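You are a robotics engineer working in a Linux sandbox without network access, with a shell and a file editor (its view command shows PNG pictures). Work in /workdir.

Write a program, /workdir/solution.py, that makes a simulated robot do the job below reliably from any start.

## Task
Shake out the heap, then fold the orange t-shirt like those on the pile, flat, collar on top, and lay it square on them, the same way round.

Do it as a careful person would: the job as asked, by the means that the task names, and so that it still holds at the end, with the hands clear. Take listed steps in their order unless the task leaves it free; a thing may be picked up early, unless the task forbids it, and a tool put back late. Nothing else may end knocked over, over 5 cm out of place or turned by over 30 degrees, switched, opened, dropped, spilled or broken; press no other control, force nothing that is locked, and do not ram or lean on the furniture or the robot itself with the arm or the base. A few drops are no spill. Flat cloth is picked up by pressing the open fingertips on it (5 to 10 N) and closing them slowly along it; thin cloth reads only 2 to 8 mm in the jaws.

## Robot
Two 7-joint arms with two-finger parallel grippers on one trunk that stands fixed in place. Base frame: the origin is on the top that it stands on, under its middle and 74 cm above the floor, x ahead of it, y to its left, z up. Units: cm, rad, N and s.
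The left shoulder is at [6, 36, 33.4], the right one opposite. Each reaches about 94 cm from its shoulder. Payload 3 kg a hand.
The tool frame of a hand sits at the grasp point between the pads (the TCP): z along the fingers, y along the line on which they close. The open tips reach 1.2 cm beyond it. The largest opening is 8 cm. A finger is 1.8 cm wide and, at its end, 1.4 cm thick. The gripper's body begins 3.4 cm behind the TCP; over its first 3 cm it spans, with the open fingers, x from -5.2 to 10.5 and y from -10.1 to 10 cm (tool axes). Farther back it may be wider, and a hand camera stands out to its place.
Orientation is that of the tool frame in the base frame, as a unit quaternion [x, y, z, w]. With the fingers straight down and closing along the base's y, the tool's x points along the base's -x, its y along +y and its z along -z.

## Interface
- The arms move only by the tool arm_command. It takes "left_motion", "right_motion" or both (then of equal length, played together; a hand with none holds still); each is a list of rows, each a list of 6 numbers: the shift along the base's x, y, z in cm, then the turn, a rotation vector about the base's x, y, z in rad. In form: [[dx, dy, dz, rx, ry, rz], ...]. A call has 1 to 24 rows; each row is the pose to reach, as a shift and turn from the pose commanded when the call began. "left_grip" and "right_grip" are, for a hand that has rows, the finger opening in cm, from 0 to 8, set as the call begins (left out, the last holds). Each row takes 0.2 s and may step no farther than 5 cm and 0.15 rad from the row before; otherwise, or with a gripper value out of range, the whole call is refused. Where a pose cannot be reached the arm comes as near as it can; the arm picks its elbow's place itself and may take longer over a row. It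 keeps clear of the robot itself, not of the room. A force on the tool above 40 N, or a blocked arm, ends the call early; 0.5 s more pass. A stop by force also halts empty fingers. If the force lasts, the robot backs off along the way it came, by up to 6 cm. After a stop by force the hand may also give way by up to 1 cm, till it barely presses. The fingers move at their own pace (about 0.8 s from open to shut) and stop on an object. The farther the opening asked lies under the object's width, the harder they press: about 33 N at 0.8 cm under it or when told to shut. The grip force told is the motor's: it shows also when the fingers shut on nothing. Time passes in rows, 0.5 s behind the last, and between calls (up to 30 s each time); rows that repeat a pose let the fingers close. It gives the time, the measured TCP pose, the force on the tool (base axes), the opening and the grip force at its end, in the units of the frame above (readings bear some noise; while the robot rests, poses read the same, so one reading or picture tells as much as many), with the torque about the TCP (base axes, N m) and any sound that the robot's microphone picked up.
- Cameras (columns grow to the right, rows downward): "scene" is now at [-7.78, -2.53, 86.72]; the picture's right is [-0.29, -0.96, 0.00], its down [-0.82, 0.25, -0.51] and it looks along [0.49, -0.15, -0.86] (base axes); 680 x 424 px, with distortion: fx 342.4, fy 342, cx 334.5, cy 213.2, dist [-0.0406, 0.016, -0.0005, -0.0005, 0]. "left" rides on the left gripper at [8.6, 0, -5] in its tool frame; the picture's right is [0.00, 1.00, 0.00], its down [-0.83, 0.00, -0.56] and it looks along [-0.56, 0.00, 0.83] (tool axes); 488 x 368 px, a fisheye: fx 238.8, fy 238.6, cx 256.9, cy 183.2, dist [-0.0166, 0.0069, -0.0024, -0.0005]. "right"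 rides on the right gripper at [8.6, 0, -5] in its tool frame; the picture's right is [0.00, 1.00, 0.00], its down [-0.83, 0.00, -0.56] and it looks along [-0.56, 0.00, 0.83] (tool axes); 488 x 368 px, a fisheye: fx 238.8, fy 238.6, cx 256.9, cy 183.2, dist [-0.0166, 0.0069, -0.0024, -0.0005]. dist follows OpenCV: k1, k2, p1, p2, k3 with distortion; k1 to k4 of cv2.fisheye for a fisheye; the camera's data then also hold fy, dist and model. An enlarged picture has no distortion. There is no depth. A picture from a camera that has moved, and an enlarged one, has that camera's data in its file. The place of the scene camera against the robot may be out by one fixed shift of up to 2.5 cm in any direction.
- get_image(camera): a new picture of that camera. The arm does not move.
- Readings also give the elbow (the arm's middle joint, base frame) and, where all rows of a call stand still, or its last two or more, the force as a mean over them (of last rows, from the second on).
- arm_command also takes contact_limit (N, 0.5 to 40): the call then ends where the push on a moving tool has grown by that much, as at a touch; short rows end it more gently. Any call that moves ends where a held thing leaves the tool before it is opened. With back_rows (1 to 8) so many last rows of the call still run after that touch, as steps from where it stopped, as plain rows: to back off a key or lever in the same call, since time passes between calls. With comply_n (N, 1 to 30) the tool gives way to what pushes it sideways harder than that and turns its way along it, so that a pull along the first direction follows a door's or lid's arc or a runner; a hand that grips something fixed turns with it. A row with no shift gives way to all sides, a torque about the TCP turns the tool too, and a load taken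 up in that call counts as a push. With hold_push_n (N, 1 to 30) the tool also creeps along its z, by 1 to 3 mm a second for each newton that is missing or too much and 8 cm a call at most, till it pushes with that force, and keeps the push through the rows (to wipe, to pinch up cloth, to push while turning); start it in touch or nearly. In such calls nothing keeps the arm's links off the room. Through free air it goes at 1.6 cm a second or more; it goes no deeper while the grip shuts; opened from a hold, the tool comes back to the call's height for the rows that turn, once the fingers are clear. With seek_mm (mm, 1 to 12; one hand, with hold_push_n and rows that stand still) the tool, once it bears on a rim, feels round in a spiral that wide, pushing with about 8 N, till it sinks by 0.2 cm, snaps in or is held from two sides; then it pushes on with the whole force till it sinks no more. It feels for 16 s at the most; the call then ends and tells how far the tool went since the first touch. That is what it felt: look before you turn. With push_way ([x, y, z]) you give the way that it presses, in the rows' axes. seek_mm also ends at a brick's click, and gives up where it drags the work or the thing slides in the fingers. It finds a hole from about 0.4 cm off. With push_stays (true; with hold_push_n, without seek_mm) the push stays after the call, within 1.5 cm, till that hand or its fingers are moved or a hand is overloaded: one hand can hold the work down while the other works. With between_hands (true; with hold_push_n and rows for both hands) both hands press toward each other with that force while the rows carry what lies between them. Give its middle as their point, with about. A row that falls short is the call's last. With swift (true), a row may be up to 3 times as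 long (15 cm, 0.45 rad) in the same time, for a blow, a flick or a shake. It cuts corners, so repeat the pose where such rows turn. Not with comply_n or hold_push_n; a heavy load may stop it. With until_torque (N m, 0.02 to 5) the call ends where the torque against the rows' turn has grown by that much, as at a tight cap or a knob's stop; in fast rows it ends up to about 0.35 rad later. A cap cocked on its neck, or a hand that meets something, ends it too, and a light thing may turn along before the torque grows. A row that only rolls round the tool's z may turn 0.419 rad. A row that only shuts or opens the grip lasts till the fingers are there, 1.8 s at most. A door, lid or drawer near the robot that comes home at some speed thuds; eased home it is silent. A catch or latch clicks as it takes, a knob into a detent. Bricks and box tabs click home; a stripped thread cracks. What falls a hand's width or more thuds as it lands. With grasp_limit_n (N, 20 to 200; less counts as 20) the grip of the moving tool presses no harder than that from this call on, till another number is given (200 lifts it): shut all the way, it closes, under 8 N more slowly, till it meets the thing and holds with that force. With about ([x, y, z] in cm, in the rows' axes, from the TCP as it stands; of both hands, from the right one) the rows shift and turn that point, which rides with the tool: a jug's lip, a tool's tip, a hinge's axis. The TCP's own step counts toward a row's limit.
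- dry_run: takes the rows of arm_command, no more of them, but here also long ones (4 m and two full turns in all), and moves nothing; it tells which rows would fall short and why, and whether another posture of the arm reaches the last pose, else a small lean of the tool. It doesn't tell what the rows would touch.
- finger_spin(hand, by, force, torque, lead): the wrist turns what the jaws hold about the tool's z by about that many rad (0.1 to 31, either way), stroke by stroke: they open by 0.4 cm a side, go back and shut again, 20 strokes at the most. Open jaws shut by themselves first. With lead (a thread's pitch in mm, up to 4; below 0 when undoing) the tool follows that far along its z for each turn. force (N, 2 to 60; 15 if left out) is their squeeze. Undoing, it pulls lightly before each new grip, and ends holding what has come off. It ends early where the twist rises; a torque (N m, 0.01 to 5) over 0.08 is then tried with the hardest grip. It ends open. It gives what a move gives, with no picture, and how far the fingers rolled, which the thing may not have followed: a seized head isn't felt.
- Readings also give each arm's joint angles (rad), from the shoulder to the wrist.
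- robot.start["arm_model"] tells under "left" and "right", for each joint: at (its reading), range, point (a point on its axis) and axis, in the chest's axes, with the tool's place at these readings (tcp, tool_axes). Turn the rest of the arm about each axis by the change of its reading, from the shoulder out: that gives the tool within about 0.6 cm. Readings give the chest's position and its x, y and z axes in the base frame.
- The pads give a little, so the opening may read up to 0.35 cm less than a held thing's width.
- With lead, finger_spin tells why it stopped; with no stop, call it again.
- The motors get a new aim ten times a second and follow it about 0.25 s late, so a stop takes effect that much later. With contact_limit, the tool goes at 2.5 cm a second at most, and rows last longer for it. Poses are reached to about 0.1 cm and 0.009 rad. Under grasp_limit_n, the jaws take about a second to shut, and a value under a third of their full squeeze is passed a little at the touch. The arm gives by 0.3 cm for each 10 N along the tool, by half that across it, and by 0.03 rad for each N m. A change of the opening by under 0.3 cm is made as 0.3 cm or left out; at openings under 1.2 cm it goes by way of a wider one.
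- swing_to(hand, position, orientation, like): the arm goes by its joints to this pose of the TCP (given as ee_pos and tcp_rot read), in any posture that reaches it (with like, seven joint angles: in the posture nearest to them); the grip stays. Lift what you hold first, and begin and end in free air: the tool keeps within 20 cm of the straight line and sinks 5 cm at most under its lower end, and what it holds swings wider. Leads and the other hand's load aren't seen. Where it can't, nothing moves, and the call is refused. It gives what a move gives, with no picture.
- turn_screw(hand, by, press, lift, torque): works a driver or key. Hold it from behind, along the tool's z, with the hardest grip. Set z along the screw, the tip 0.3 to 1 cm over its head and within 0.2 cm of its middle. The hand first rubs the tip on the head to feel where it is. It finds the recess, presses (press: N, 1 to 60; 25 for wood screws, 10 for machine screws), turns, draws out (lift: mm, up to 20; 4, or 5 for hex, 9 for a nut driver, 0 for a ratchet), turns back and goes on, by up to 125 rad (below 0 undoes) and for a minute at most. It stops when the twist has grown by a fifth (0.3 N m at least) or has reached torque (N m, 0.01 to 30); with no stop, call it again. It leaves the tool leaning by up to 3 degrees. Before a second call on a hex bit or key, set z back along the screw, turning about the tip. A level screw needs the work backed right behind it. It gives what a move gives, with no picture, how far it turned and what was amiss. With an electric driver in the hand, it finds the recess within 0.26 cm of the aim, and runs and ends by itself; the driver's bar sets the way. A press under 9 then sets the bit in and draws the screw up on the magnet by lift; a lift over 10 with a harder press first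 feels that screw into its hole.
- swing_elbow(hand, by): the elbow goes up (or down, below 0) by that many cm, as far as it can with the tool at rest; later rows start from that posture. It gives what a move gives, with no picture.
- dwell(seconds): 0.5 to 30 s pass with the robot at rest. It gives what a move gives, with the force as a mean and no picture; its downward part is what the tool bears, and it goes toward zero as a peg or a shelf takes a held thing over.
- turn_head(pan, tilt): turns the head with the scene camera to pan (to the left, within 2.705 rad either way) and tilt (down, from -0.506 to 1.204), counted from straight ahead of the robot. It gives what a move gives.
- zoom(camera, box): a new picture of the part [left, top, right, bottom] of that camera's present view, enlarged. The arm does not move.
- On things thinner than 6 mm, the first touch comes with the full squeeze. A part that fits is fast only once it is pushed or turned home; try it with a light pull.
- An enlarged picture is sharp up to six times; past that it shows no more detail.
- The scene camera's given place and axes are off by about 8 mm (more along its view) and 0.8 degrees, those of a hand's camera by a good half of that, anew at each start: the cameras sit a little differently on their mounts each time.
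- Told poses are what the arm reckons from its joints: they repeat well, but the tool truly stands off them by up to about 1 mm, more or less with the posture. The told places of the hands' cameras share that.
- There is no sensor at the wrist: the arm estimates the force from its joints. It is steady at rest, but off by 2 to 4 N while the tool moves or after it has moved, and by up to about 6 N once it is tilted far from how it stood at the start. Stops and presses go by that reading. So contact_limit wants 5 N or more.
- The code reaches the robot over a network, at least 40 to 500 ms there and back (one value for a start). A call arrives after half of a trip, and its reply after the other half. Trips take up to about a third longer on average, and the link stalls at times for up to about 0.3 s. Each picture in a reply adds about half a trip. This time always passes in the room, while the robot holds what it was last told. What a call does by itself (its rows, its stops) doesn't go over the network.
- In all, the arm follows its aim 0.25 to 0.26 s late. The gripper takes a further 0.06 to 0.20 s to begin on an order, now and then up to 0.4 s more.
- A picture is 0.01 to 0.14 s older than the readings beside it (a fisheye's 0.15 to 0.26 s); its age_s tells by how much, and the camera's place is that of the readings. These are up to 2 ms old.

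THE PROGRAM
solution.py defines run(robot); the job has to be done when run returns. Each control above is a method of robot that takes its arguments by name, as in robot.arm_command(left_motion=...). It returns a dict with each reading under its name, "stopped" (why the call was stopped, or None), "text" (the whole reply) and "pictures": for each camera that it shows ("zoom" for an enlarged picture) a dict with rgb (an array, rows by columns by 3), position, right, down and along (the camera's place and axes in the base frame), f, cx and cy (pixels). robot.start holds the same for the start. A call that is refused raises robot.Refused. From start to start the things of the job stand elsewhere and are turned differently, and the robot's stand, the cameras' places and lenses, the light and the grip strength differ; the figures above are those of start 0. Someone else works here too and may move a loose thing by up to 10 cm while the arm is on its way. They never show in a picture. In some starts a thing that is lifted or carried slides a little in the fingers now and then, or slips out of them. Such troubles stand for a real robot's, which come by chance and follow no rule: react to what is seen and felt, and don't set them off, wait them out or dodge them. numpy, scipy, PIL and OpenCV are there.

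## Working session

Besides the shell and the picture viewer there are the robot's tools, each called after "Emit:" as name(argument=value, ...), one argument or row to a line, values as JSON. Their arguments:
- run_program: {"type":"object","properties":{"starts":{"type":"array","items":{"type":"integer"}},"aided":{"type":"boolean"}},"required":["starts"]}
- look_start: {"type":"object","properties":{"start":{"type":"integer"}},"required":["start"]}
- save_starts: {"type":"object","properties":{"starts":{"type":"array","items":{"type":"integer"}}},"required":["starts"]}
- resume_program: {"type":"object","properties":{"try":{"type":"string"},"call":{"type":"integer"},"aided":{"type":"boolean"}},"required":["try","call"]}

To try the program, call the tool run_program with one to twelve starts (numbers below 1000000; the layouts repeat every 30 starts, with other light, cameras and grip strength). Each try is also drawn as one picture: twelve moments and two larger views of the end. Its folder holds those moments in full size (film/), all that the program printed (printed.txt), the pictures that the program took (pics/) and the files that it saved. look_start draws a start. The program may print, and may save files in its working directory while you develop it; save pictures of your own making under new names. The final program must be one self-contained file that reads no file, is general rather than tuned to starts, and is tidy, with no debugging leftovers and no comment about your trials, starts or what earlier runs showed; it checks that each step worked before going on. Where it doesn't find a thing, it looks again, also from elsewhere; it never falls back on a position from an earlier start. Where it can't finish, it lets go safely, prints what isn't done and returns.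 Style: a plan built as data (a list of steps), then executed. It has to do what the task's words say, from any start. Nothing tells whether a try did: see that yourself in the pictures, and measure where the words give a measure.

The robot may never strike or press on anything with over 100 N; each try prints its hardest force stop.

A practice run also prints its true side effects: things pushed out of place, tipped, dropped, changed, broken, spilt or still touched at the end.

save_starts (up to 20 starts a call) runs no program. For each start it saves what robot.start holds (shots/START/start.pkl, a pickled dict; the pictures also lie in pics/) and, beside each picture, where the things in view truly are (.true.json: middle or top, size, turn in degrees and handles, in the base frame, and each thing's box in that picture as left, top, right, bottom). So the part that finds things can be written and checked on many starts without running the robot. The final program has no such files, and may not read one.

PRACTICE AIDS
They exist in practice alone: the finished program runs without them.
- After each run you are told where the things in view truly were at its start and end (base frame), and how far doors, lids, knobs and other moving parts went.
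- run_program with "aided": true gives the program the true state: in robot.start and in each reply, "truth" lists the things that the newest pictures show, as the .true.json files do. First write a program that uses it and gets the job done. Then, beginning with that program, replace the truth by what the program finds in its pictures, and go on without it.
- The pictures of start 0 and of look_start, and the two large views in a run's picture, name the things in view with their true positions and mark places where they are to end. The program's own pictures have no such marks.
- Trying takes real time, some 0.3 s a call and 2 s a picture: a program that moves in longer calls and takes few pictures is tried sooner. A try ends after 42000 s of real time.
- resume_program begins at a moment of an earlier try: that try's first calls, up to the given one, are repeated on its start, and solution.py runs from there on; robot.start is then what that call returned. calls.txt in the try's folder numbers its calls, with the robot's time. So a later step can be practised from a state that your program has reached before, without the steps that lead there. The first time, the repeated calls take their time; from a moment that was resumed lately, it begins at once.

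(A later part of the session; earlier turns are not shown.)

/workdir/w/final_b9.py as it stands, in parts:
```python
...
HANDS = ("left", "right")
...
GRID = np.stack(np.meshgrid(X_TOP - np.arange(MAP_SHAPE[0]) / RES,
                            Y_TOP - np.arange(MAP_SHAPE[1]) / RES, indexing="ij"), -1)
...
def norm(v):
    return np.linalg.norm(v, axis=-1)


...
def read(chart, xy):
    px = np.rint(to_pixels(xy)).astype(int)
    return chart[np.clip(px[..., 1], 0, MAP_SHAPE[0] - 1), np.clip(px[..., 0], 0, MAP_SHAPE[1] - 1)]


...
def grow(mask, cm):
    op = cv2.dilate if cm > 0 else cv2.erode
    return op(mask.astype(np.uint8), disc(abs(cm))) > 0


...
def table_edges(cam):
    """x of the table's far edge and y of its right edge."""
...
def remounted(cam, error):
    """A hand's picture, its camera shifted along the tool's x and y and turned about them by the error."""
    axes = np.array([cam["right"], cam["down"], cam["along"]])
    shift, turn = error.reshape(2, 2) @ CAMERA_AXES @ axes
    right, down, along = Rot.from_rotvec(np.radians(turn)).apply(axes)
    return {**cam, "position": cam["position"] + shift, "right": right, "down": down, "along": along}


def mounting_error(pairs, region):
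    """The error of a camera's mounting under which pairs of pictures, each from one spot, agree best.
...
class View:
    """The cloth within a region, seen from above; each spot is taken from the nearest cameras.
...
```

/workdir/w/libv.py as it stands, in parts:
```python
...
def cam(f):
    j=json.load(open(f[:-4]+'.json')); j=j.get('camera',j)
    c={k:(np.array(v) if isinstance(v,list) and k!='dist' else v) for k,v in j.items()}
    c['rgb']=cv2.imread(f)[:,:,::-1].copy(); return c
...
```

View /tmp/a.png

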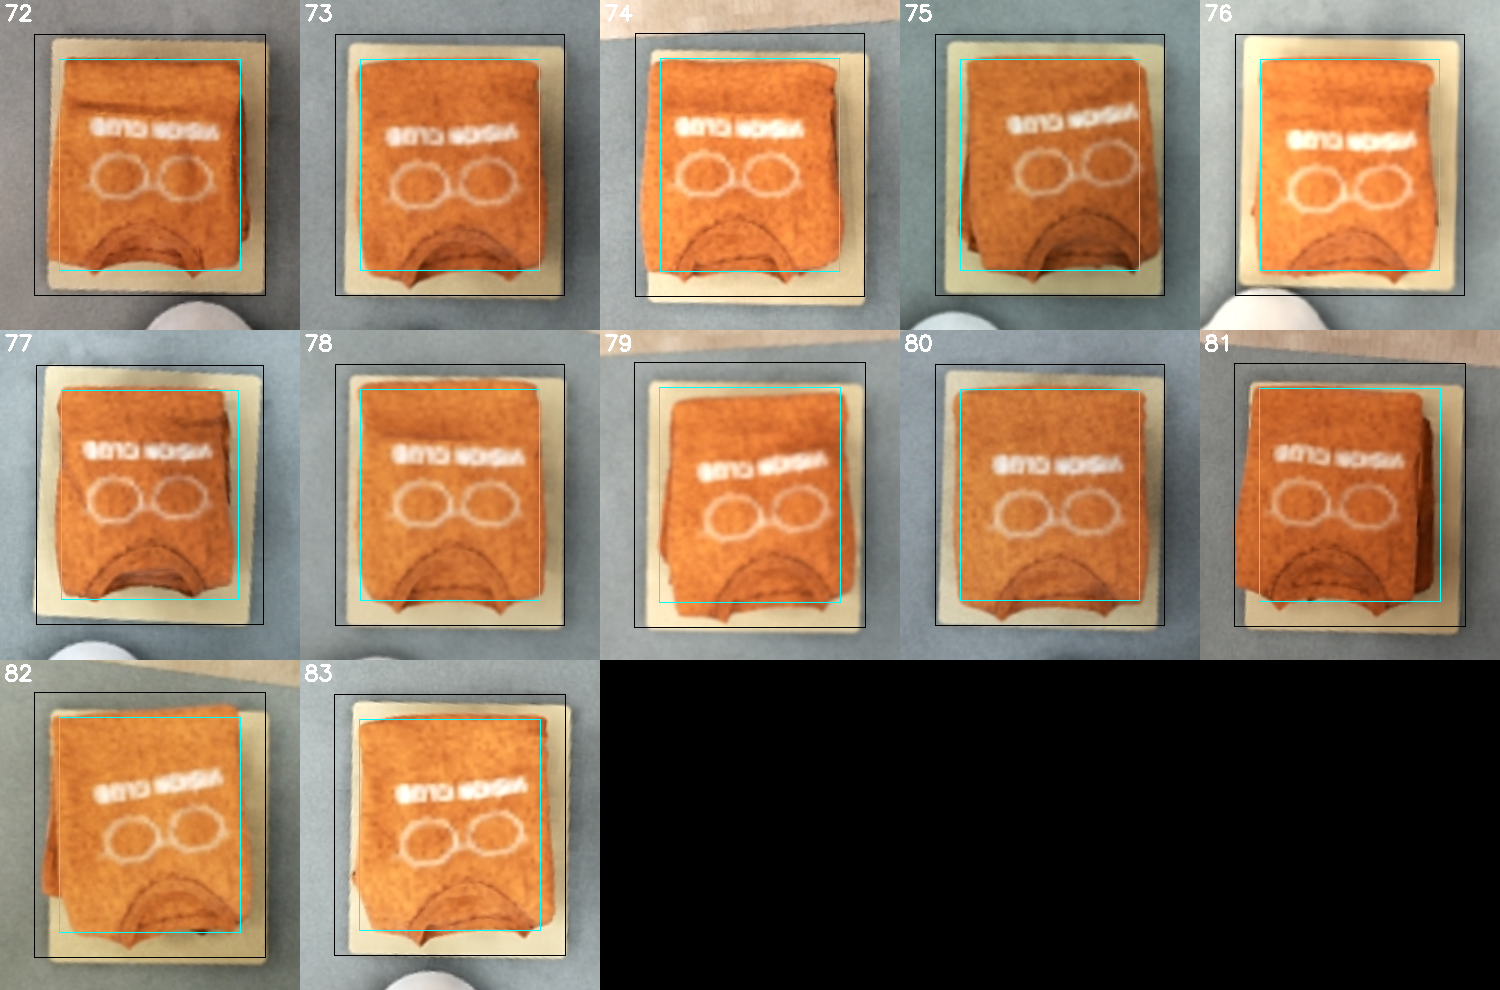

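```bash
cd /workdir/w; cat t45.py; ls -la --time-style=full-iso ../runs/024_start{73,72,80,81}/film.png ../runs/024_start81/pics | head -12; python3 t45.py 024:75 024:82 024:79 024:83 024:73 024:81 024:74 024:78
```

```text
from libv import *
import sys,pickle
exec(open('/workdir/w/final_b8.py').read())
T=[];OUT=[]
for a in sys.argv[1:]:
    run,s=a.split(':')
    d=f'/workdir/runs/{run}_start{s}'
    fs=[f for f in sorted(glob.glob(d+'/pics/*.png')) if not os.path.basename(f).startswith('000')]
    raw=[cam(f) for f in fs[:14]]; far,side=table_edges(raw[1])
    fs=[f for f in fs if f[:-4].split('_')[-1] in HANDS]; kinds=[f[:-4].split('_')[-1] for f in fs]
    region=(GRID[...,0]<far+.3)&(GRID[...,0]>10)&(GRID[...,1]>side+.3)&(GRID[...,1]<14); heap=View(raw[2:4],region).centre
    err={h:mounting_error([raw[i:i+2],raw[i+2:i+4]],grow(region,-2)&(norm(GRID-heap)<20)) for h,i in(('left',4),('right',8))}
    def C(f):
        c=cam(f); h=f[:-4].split('_')[-1]
        return remounted(c,err[h][0]) if h in err else c
    for i in range(10,len(fs)-1):
        if kinds[i-4:i+2]==['left','left','left','right','left','left'] and cam(fs[i-2])['position'][2]<25 and cam(fs[i])['position'][2]>35:
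            p0=Pile([C(f) for f in fs[i-4:i-2]],(1,12)); p1=Pile([C(f) for f in fs[i:i+2]],(p0.z+2,p0.z+5))
            pc=[C(f) for f in fs[i-6:i-4]]; sc=[C(f) for f in fs[i-10:i-8]]
            pk=View(pc,region,1.2); b=Box(pk,np.array([0,-1.])); st=View(sc,region,.7); sb=Box(st,np.array([0,-1.]))
            def warp(v,box,c,w,h):
                U,V=np.meshgrid(np.arange(-w,w,.125),np.arange(-h,h,.125)); xy=c+U[...,None]*box.way+V[...,None]*box.across*np.sign(-box.across[0])
                px=to_pixels(xy).astype(np.float32); return cv2.remap(v.rgb,px[...,0],px[...,1],cv2.INTER_CUBIC)[:,:,::-1].copy()
            A=warp(st,sb,sb.middle,23,12); cen=b.middle+sb.across*((sb.middle-b.middle)@sb.across)*0; B=warp(pk,sb,cen,13,12)
            own=(pk.points-b.middle)@b.axes.T
            def ext(o,lo,hi): k=(o[:,1]>lo)&(o[:,1]<hi); return np.percentile(o[k,0],[1,99])
            so=(st.points-sb.middle)@sb.axes.T
            m=(p1.view.marks-p0.middle)@p0.axes.T
            # collar tips on the strip
            L=so[:,1].max(); tips=so[so[:,1]>L-3.5]
            print(s,'strip %.1f ang %.0f hem'%(sb.width,sb.angle),ext(so,-20,-17).round(1),'mid',ext(so,-3,2).round(1),'top',ext(so,14,18).round(1),'| packet %.1f dang %+.1f fold'%(b.width,b.angle-sb.angle),ext(own,-10,-6).round(1),'col',ext(own,5,8).round(1),'| print %+.1f turn %+.0f'%(np.percentile(m[:,0],[2,98]).mean(),wrap(p1.angle-p0.angle)))
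            U,V=np.meshgrid(np.arange(-12,12,.125),np.arange(-13,13,.125)); 
            U,V=np.meshgrid(np.arange(-13.5,13.5,.125),np.arange(-12,12,.125)); xy=p0.middle-U[...,None]*p0.way+V[...,None]*p0.across
            S=sample(C(fs[i]),np.dstack([xy,np.full(U.shape,p1.z-.5)]))[0][:,:,::-1].copy()
            w,l=p0.size/2; cv2.rectangle(S,(int(108-8*l),int(96-8*w)),(int(108+8*l),int(96+8*w)),(255,255,0),1)
            t=np.hstack([A,B,S]); cv2.putText(t,s,(4,16),0,.6,(255,255,255),2); T.append(t)
T+=[T[0]*0]*(-len(T)%2)
cv2.imwrite('/tmp/a.png',np.vstack([np.hstack(T[i:i+2]) for i in range(0,len(T),2)]))
-rw-r--r-- 1 agent agent 1793031 1970-01-01 00:00:00.000000000 +0000 ../runs/024_start72/film.png
-rw-r--r-- 1 agent agent 1750042 1970-01-01 00:00:00.000000000 +0000 ../runs/024_start73/film.png
-rw-r--r-- 1 agent agent 1744891 1970-01-01 00:00:00.000000000 +0000 ../runs/024_start80/film.png
-rw-r--r-- 1 agent agent 1790700 1970-01-01 00:00:00.000000000 +0000 ../runs/024_start81/film.png

../runs/024_start81/pics:
total 74092
drwxr-xr-x 2 agent agent  20480 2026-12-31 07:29:45.063316927 +0000 .
drwxr-xr-x 4 agent agent   4096 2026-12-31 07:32:32.710339827 +0000 ..
-rw-r--r-- 1 agent agent    271 1970-01-01 00:00:00.000000000 +0000 000_left.json
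-rw-r--r-- 1 agent agent 252432 1970-01-01 00:00:00.000000000 +0000 000_left.png
-rw-r--r-- 1 agent agent    273 1970-01-01 00:00:00.000000000 +0000 000_right.json
75 strip 17.8 ang -94 hem [-7.9  8.4] mid [-8.9  8.7] top [-9.2  9.2] | packet 18.2 dang +1.3 fold [-9.1  8.6] col [-8.7  9.3] | print +2.2 turn +2
82 strip 18.5 ang -93 hem [-9.2  9. ] mid [-9.1  9.5] top [-8.8  8.7] | packet 18.4 dang +5.4 fold [-9.6  9.6] col [-9.   8.8] | print +1.0 turn +2
79 strip 17.3 ang -93 hem [-8.   8.1] mid [-8.6  8.5] top [-8.8  8.8] | packet 18.0 dang +4.7 fold [-9.   8.8] col [-8.7  9.3] | print +1.3 turn +2Traceback (most recent call last):
  File "/workdir/w/t45.py", line 18, in <module>
    p0=Pile([C(f) for f in fs[i-4:i-2]],(1,12)); p1=Pile([C(f) for f in fs[i:i+2]],(p0.z+2,p0.z+5))
  File "<string>", line 730, in __init__
Trouble: the pile is not in sight
```

View /workdir/runs/024_start82/film.png

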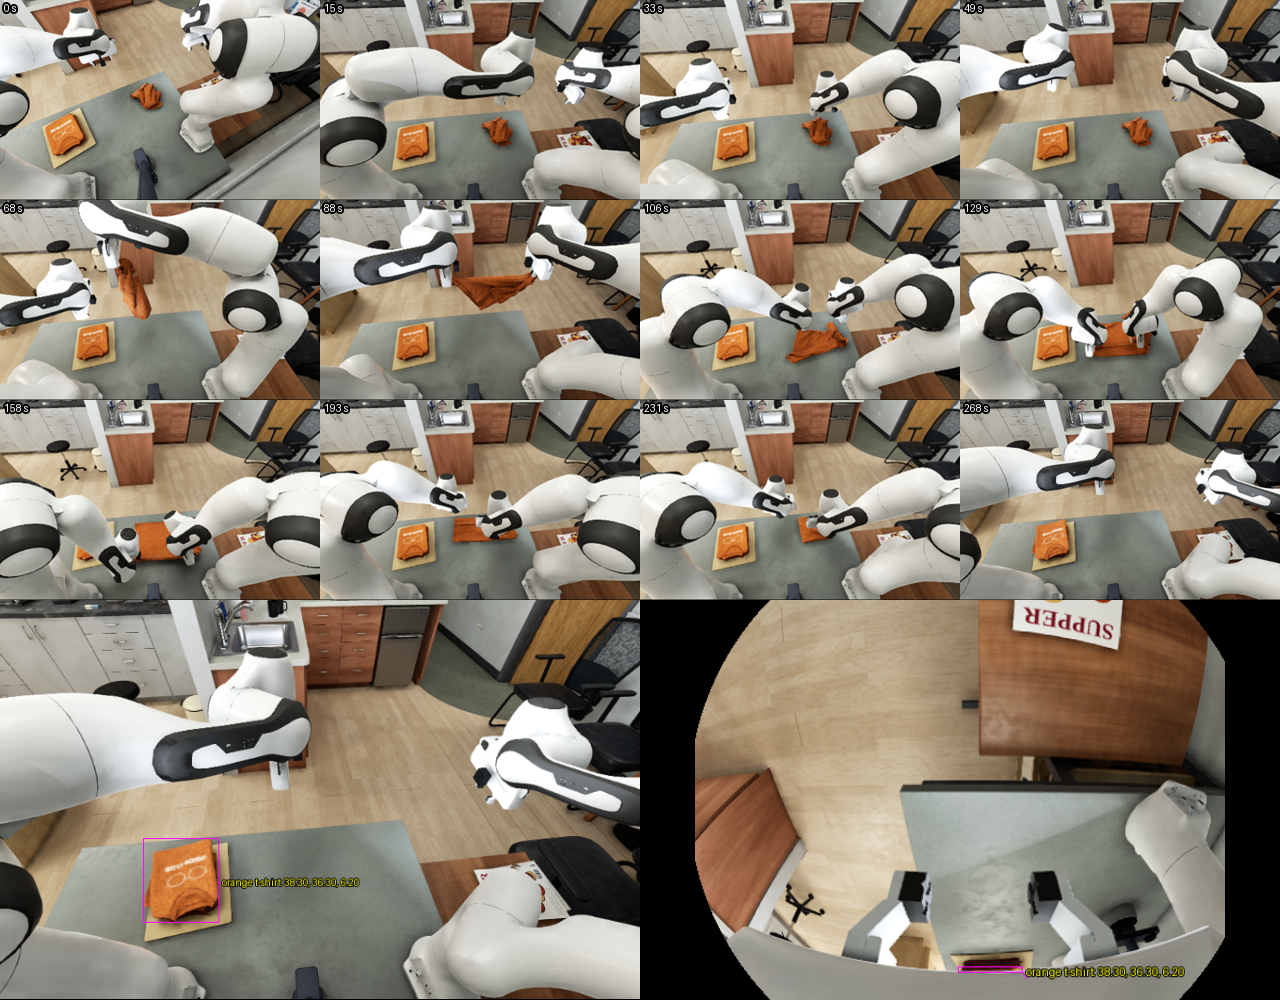

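```bash
cd /workdir/w; python3 t45.py 024:75 024:82 024:79 024:73 024:81 024:74 024:78 024:80; cat seq2.py
```

```text
75 strip 17.8 ang -94 hem [-7.9  8.4] mid [-8.9  8.7] top [-9.2  9.2] | packet 18.2 dang +1.3 fold [-9.1  8.6] col [-8.7  9.3] | print +2.2 turn +2
82 strip 18.5 ang -93 hem [-9.2  9. ] mid [-9.1  9.5] top [-8.8  8.7] | packet 18.4 dang +5.4 fold [-9.6  9.6] col [-9.   8.8] | print +1.0 turn +2
79 strip 17.3 ang -93 hem [-8.   8.1] mid [-8.6  8.5] top [-8.8  8.8] | packet 18.0 dang +4.7 fold [-9.   8.8] col [-8.7  9.3] | print +1.3 turn +2
73 strip 17.7 ang -92 hem [-7.5  7.6] mid [-8.9  8.8] top [-8.8  9.2] | packet 18.2 dang +6.3 fold [-9.2  9.2] col [-8.7  8.8] | print +0.1 turn +2
81 strip 17.1 ang -93 hem [-8.   7.9] mid [-8.5  8.4] top [-8.5  8.7] | packet 17.7 dang +4.4 fold [-8.6  8.6] col [-8.8  8.9] | print -1.3 turn -3
74 strip 17.7 ang -90 hem [-7.8  8.2] mid [-8.9  9. ] top [-9.2  8.9] | packet 18.5 dang +3.9 fold [-8.9  9.4] col [-9.2  9. ] | print -1.1 turn +0
78 strip 17.2 ang -92 hem [-7.2  7.6] mid [-8.6  8.7] top [-8.6  8.8] | packet 17.8 dang +2.6 fold [-9.   8.9] col [-8.7  8.5] | print +0.6 turn +2
80 strip 18.0 ang -93 hem [-8.1  8.4] mid [-9.   8.9] top [-9.   8.9] | packet 18.2 dang +5.4 fold [-9.1  9.2] col [-8.9  8.8] | print +0.6 turn +1
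from libv import *
import sys
exec(open('/workdir/w/final_b8.py').read())
run=sys.argv[1]; T=[]
for a in sys.argv[2:]:
    s,lo,hi=(a.split(':')+['0','99'])[:3]
    d=f'/workdir/runs/{run}_start{s}'
    fs=[f for f in sorted(glob.glob(d+'/pics/*.png')) if not os.path.basename(f).startswith('000')]; kinds=[f[:-4].split('_')[-1] for f in fs]
    cs=[cam(f) for f in fs]; far,side=table_edges(cs[1]); region=(GRID[...,0]<far+.3)&(GRID[...,0]>10)&(GRID[...,1]>side+.3)&(GRID[...,1]<20)
    cols=[]
    for i in range(14,len(fs)-1):
        if kinds[i:i+2]==['left','right'] and abs(cs[i]['position'][2]-47)<1 and abs(cs[i+1]['position'][2]-47)<1:
            cols.append(dict(v=View(cs[i:i+2],region),n=os.path.basename(fs[i])[:3],g=[],z=None,i=i))
        elif cols and kinds[i]=='zoom': cols[-1]['z']=cs[i]
        elif cols and kinds[i] in HANDS and cs[i]['position'][2]<27:
            c=cs[i]; A=np.array([c['right'],c['down'],c['along']]); x,y=CAMERA_AXES@A; z=np.cross(x,y)
            cols[-1]['g'].append((kinds[i],(c['position']-8.6*x+5*z)[:2]))
    for k,c in list(enumerate(cols))[int(lo):int(hi)]:
        im=c['v'].rgb[:,:,::-1].copy()
        for h,p in c['g']: cv2.circle(im,tuple(int(v) for v in to_pixels(p)),4,(255,255,255) if h=='left' else (0,0,0),-1)
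        im=cv2.resize(im[30:240,165:435],(190,148),interpolation=cv2.INTER_AREA)
        f=cv2.resize(sample(c['z'],Hanging.SPOTS)[0][:,:,::-1],(190,130),interpolation=cv2.INTER_AREA) if c['z'] else np.zeros((130,190,3),np.uint8)
        t=np.vstack([im,f]); cv2.putText(t,'%s:%d %s'%(s,k,c['n']),(3,14),0,0.5,(0,0,0),2); T.append(t)
    T+=[T[0]*0]*(-len(T)%10)
cv2.imwrite('/tmp/a.png',np.vstack([np.hstack(T[i:i+10]) for i in range(0,len(T),10)]))
```

View /tmp/a.png

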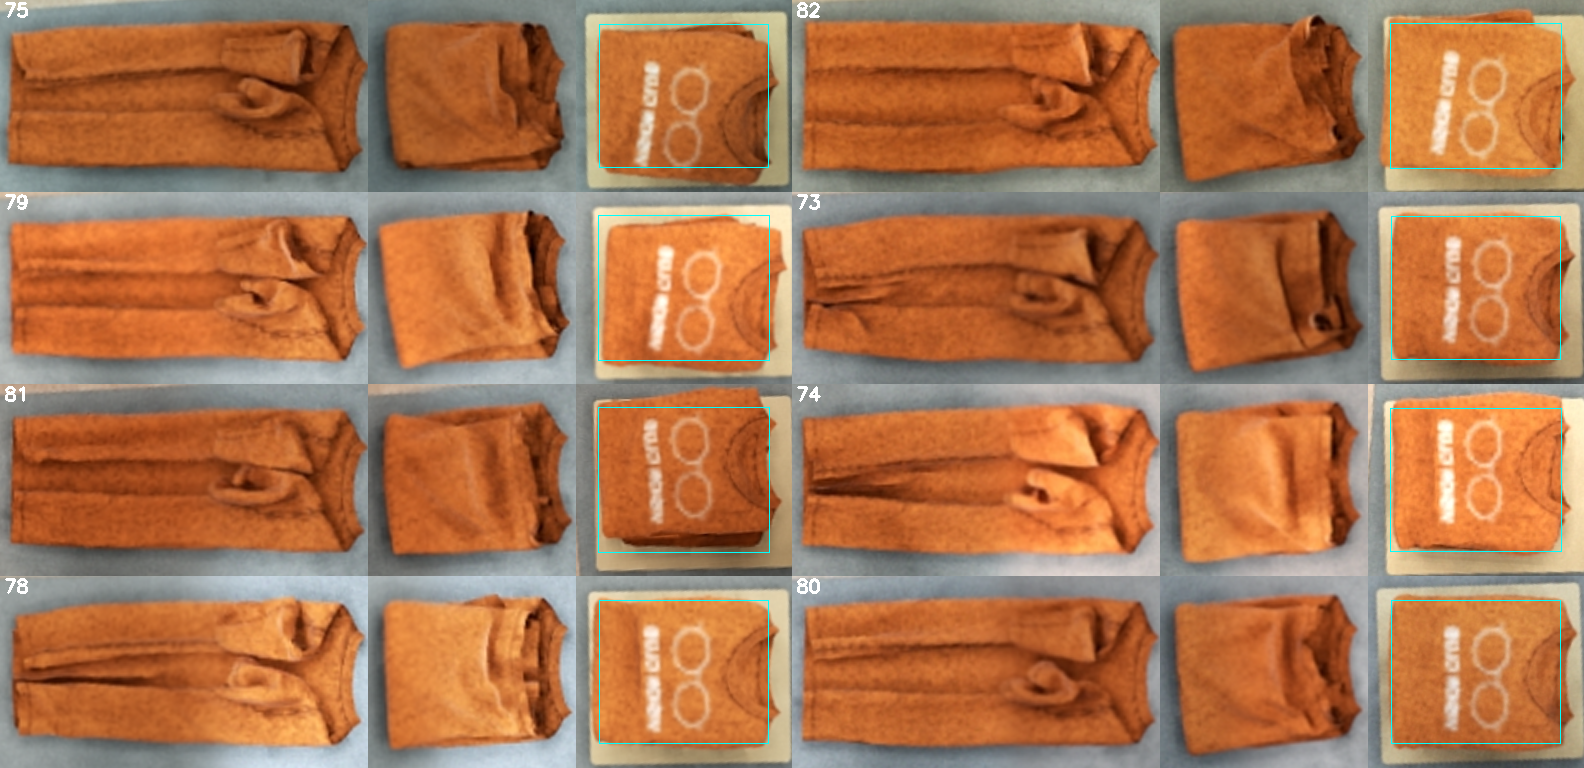

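```bash
cd /workdir/runs; ls | tr '\n' ' '; echo; ls 024_start82; tail -42 024_start82/calls.txt | cut -c1-260; cat ../w/libv.py; nproc
```

```text
002_start1 004_start0 005_start0 005_start1 005_start2 005_start6 006_start0 006_start1 006_start13 006_start17 006_start19 006_start2 006_start3 006_start4 006_start5 006_start6 006_start8 006_start9 007_start0 008_start2 009_start0 009_start1 009_start3 009_start4 009_start6 009_start9 010_start0 010_start1 010_start13 010_start15 010_start2 010_start20 010_start3 010_start4 010_start5 010_start6 010_start7 010_start9 011_start0 012_start0 012_start1 012_start15 012_start2 012_start23 012_start3 012_start4 012_start6 012_start7 012_start9 013_start0 013_start1 013_start11 013_start15 013_start21 013_start9 014_start0 014_start1 014_start11 014_start15 014_start2 014_start20 014_start23 014_start3 014_start4 014_start6 014_start7 014_start9 015_start0 015_start1 015_start15 015_start2 015_start3 015_start4 015_start6 015_start9 016_start0 016_start1 016_start11 016_start15 016_start2 016_start20 016_start23 016_start3 016_start4 016_start6 016_start7 016_start9 017_start0 017_start1 017_start10 017_start11 017_start2 017_start3 017_start4 017_start5 017_start6 017_start7 017_start8 017_start9 018_start12 018_start13 018_start14 018_start15 018_start16 018_start17 018_start18 018_start19 018_start20 018_start21 018_start22 018_start23 019_start30 019_start31 019_start32 019_start33 019_start34 019_start35 019_start54 019_start55 019_start56 019_start57 019_start58 019_start59 020_start36 020_start37 020_start38 020_start39 020_start40 020_start41 020_start42 020_start43 020_start44 020_start45 020_start46 020_start47 021_start36 021_start37 021_start38 021_start39 021_start40 021_start41 021_start42 021_start43 021_start44 021_start45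 021_start46 021_start47 022_start24 022_start25 022_start26 022_start27 022_start28 022_start29 022_start48 022_start49 022_start50 022_start51 022_start52 022_start53 023_start60 023_start61 023_start62 023_start63 023_start64 023_start65 023_start66 023_start67 023_start68 023_start69 023_start70 023_start71 024_start72 024_start73 024_start74 024_start75 024_start76 024_start77 024_start78 024_start79 024_start80 024_start81 024_start82 024_start83 
calls.txt
film
film.png
pics
printed.txt
solution.py
112 194.7 s swing_to
113 196.5 s arm_command
114 196.9 s get_image
115 197.3 s get_image
116 198.8 s arm_command
117 200.0 s arm_command
118 201.6 s arm_command
119 202.2 s dry_run
120 206.5 s arm_command
121 207.7 s arm_command
122 212.1 s arm_command
123 215.2 s swing_to
124 218.7 s swing_to
125 219.1 s get_image
126 219.5 s get_image
127 221.2 s arm_command
128 221.6 s get_image
129 223.0 s arm_command
130 223.3 s get_image
131 225.6 s swing_to
132 229.3 s arm_command
133 231.2 s swing_to
134 232.7 s arm_command
135 233.0 s get_image
136 233.5 s get_image
137 235.7 s arm_command
138 237.3 s arm_command
139 239.3 s arm_command
140 239.7 s dry_run
141 245.1 s arm_command
142 246.1 s arm_command
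143 248.7 s arm_command
144 248.8 s dry_run
145 251.0 s arm_command
146 254.8 s arm_command
147 257.2 s arm_command
148 262.4 s arm_command
149 264.0 s arm_command
150 264.4 s get_image
151 265.6 s arm_command
152 265.9 s get_image
153 268.4 s arm_command
import json,glob,re,os,ast,numpy as np,cv2
def cam(f):
    j=json.load(open(f[:-4]+'.json')); j=j.get('camera',j)
    c={k:(np.array(v) if isinstance(v,list) and k!='dist' else v) for k,v in j.items()}
    c['rgb']=cv2.imread(f)[:,:,::-1].copy(); return c
def surveys(run):
    """(name, [left,right], info) for each survey of a run"""
    out=[]
    for d in sorted(glob.glob(f'/workdir/runs/{run}_start*'),key=lambda d:int(d.split('start')[1])):
        L=open(d+'/log.txt').read().split('\n')
        calls={int(l.split()[0]):float(l.split()[1]) for l in open(d+'/calls.txt') if l[:1].isdigit()}
        fs=sorted(glob.glob(d+'/pics/*_left.png'))
        pairs=[]
        for f in fs:
            n=int(os.path.basename(f)[:3]); g=d+'/pics/%03d_right.png'%(n+1)
            if n and os.path.exists(g):
                c=cam(f)
                if c['position'][2]>44: pairs.append((f,g))
        info=[];T=None
        for l in L:
            if l.startswith('table'): tab=[float(x) for x in re.findall(r'-?[\d.]+',l)]
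            if l.startswith('    T '):
                m=re.match(r'    T (\[\[.*\]\]) (\[.*\])',l); T=np.array(ast.literal_eval(m.group(1))+[ast.literal_eval(m.group(2))])
            m=re.match(r'  show (\d+) (survey|strip|packet|heap)',l)
            if m and (m.group(2)!='heap' or not info): info.append(dict(n=int(m.group(1)),kind=m.group(2),T=T,far=tab[0],side=tab[1]))
        if len(info)!=len(pairs): print('mismatch',d,len(info),len(pairs))
        for i,p in zip(info,pairs): out.append((d.split('start')[1]+':%d'%i['n'],p,i))
    return out
2
```

```bash
cd /workdir/w; cat > t46.py <<'E'
from libv import *
import sys,pickle
exec(open('/workdir/w/final_b9.py').read())
D=[]
for run in sys.argv[2:]:
  for d in sorted(glob.glob(f'/workdir/runs/{run}_start*')):
    s=d.split('start')[1]
    fs=[f for f in sorted(glob.glob(d+'/pics/*.png')) if not os.path.basename(f).startswith('000')]
    raw=[cam(f) for f in fs[:14]]
    try:
      far,side=table_edges(raw[1])
      fs=[f for f in fs if f[:-4].split('_')[-1] in HANDS]; kinds=[f[:-4].split('_')[-1] for f in fs]
      region=(GRID[...,0]<far+.3)&(GRID[...,0]>10)&(GRID[...,1]>side+.3)&(GRID[...,1]<14); heap=View(raw[2:4],region).centre
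      err={h:mounting_error([raw[i:i+2],raw[i+2:i+4]],grow(region,-2)&(norm(GRID-heap)<20)) for h,i in(('left',4),('right',8))}
    except Exception as e: print(run,s,'ERR',e); continue
    bad=[h for h in err if err[h][1]>.22]
    if bad:
        print(run,s,'cal',bad); err={h:(np.zeros(4),0) if h in bad else err[h] for h in err}
    def C(f):
        c=cam(f); h=f[:-4].split('_')[-1]
        return remounted(c,err[h][0]) if h in err else c
    for i in range(20,len(fs)-1):
        if kinds[i-4:i+2]==['left','left','left','right','left','left'] and cam(fs[i-2])['position'][2]<25 and cam(fs[i])['position'][2]>35:
            D.append(dict(run=run,s=s,far=far,side=side,region=region,bad=bad,files=fs[i-10:i+2],err={h:err[h][0] for h in err}))
pickle.dump(D,open(sys.argv[1],'wb')); print(len(D))
E
(python3 t46.py /tmp/d1.pkl 020 021 022 &  python3 t46.py /tmp/d2.pkl 023 024; wait); for r in 020_start36 021_start36 022_start24 023_start60; do echo == $r; diff <(sed -n '/def take_end/,/def check_stack/p' ../runs/$r/solution.py | grep -v "log\|show(") <(sed -n '/def take_end/,/def check_stack/p' final_b9.py) | cut -c1-150 | head -60; done
```

```text
024 83 cal ['left', 'right']
25
020 46 cal ['left', 'right']
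23
== 020_start36
10c10,11
<             grip.thick, grip.tilt, grip.above, grip.wary = thick, tilt, 11.0, 8.0 * (hand == "left")
---
>             grip.thick, grip.tilt, grip.leeway = thick, tilt, 0.75
>             grip.above, grip.wary = 11.0, 8.0 * (hand == "left")
27c28
<         rope = box.length - self.pile.length - 5.3
---
>         rope = box.length - self.pile.length - 4.6
48d48
<         self.measured("packet")  #dbg
64d63
<         rig.closeup(self.scene, np.array([(42, y, z) for y in (-14, 22) for z in (4, 38)]))  #dbg
67c66,67
<             return tight(pile.middle + s * pile.way - 0.3 * pile.across, pile.z + z, goal, -lean * pile.way)
---
>             middle = pile.middle + s * pile.way - (0.65 - 0.035 * s) * pile.across
>             return tight(middle, pile.z + z, goal, -lean * pile.way)
69c69
<         edge = box.length / 2 + 0.3
---
>         edge = box.length / 2 + 0.1
80c80,81
<         self.go(*legs, {"left": pose((46, 40), 30, -90, (0, 10)), "right": pose((46, 5), 32, 90)}, {"right": ASIDE["right"]})
---
>         apart = {"left": pose((46, 40), 30, -90, (0, 10)), "right": pose((46, 5), 32, 90)}
>         self.go(*legs, apart, {"right": ASIDE["right"]})
== 021_start36
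10c10,11
<             grip.thick, grip.tilt, grip.above, grip.wary = thick, tilt, 11.0, 8.0 * (hand == "left")
---
>             grip.thick, grip.tilt, grip.leeway = thick, tilt, 0.75
>             grip.above, grip.wary = 11.0, 8.0 * (hand == "left")
27c28
<         rope = box.length - self.pile.length - 5.3
---
>         rope = box.length - self.pile.length - 4.6
48d48
<         self.measured("packet")  #dbg
64d63
<         rig.closeup(self.scene, np.array([(42, y, z) for y in (-14, 22) for z in (4, 38)]))  #dbg
67c66,67
<             return tight(pile.middle + s * pile.way - 0.3 * pile.across, pile.z + z, goal, -lean * pile.way)
---
>             middle = pile.middle + s * pile.way - (0.65 - 0.035 * s) * pile.across
>             return tight(middle, pile.z + z, goal, -lean * pile.way)
69c69
<         edge = box.length / 2 + 0.3
---
>         edge = box.length / 2 + 0.1
80c80,81
<         self.go(*legs, {"left": pose((46, 40), 30, -90, (0, 10)), "right": pose((46, 5), 32, 90)}, {"right": ASIDE["right"]})
---
>         apart = {"left": pose((46, 40), 30, -90, (0, 10)), "right": pose((46, 5), 32, 90)}
>         self.go(*legs, apart, {"right": ASIDE["right"]})
== 022_start24
28c28
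<         rope = box.length - self.pile.length - 5.3
---
>         rope = box.length - self.pile.length - 4.6
49d48
<         self.measured("packet")  #dbg
65d63
<         rig.closeup(self.scene, np.array([(42, y, z) for y in (-14, 22) for z in (4, 38)]))  #dbg
68c66,67
<             return tight(pile.middle + s * pile.way - 0.3 * pile.across, pile.z + z, goal, -lean * pile.way)
---
>             middle = pile.middle + s * pile.way - (0.65 - 0.035 * s) * pile.across
>             return tight(middle, pile.z + z, goal, -lean * pile.way)
70c69
<         edge = box.length / 2 + 0.3
---
>         edge = box.length / 2 + 0.1
81c80,81
<         self.go(*legs, {"left": pose((46, 40), 30, -90, (0, 10)), "right": pose((46, 5), 32, 90)}, {"right": ASIDE["right"]})
---
>         apart = {"left": pose((46, 40), 30, -90, (0, 10)), "right": pose((46, 5), 32, 90)}
>         self.go(*legs, apart, {"right": ASIDE["right"]})
== 023_start60
28c28
<         rope = box.length - self.pile.length - 5.3
---
>         rope = box.length - self.pile.length - 4.6
66c66,67
<             return tight(pile.middle + s * pile.way - 0.3 * pile.across, pile.z + z, goal, -lean * pile.way)
---
>             middle = pile.middle + s * pile.way - (0.65 - 0.035 * s) * pile.across
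>             return tight(middle, pile.z + z, goal, -lean * pile.way)
68c69
<         edge = box.length / 2 + 0.3
---
>         edge = box.length / 2 + 0.1
```

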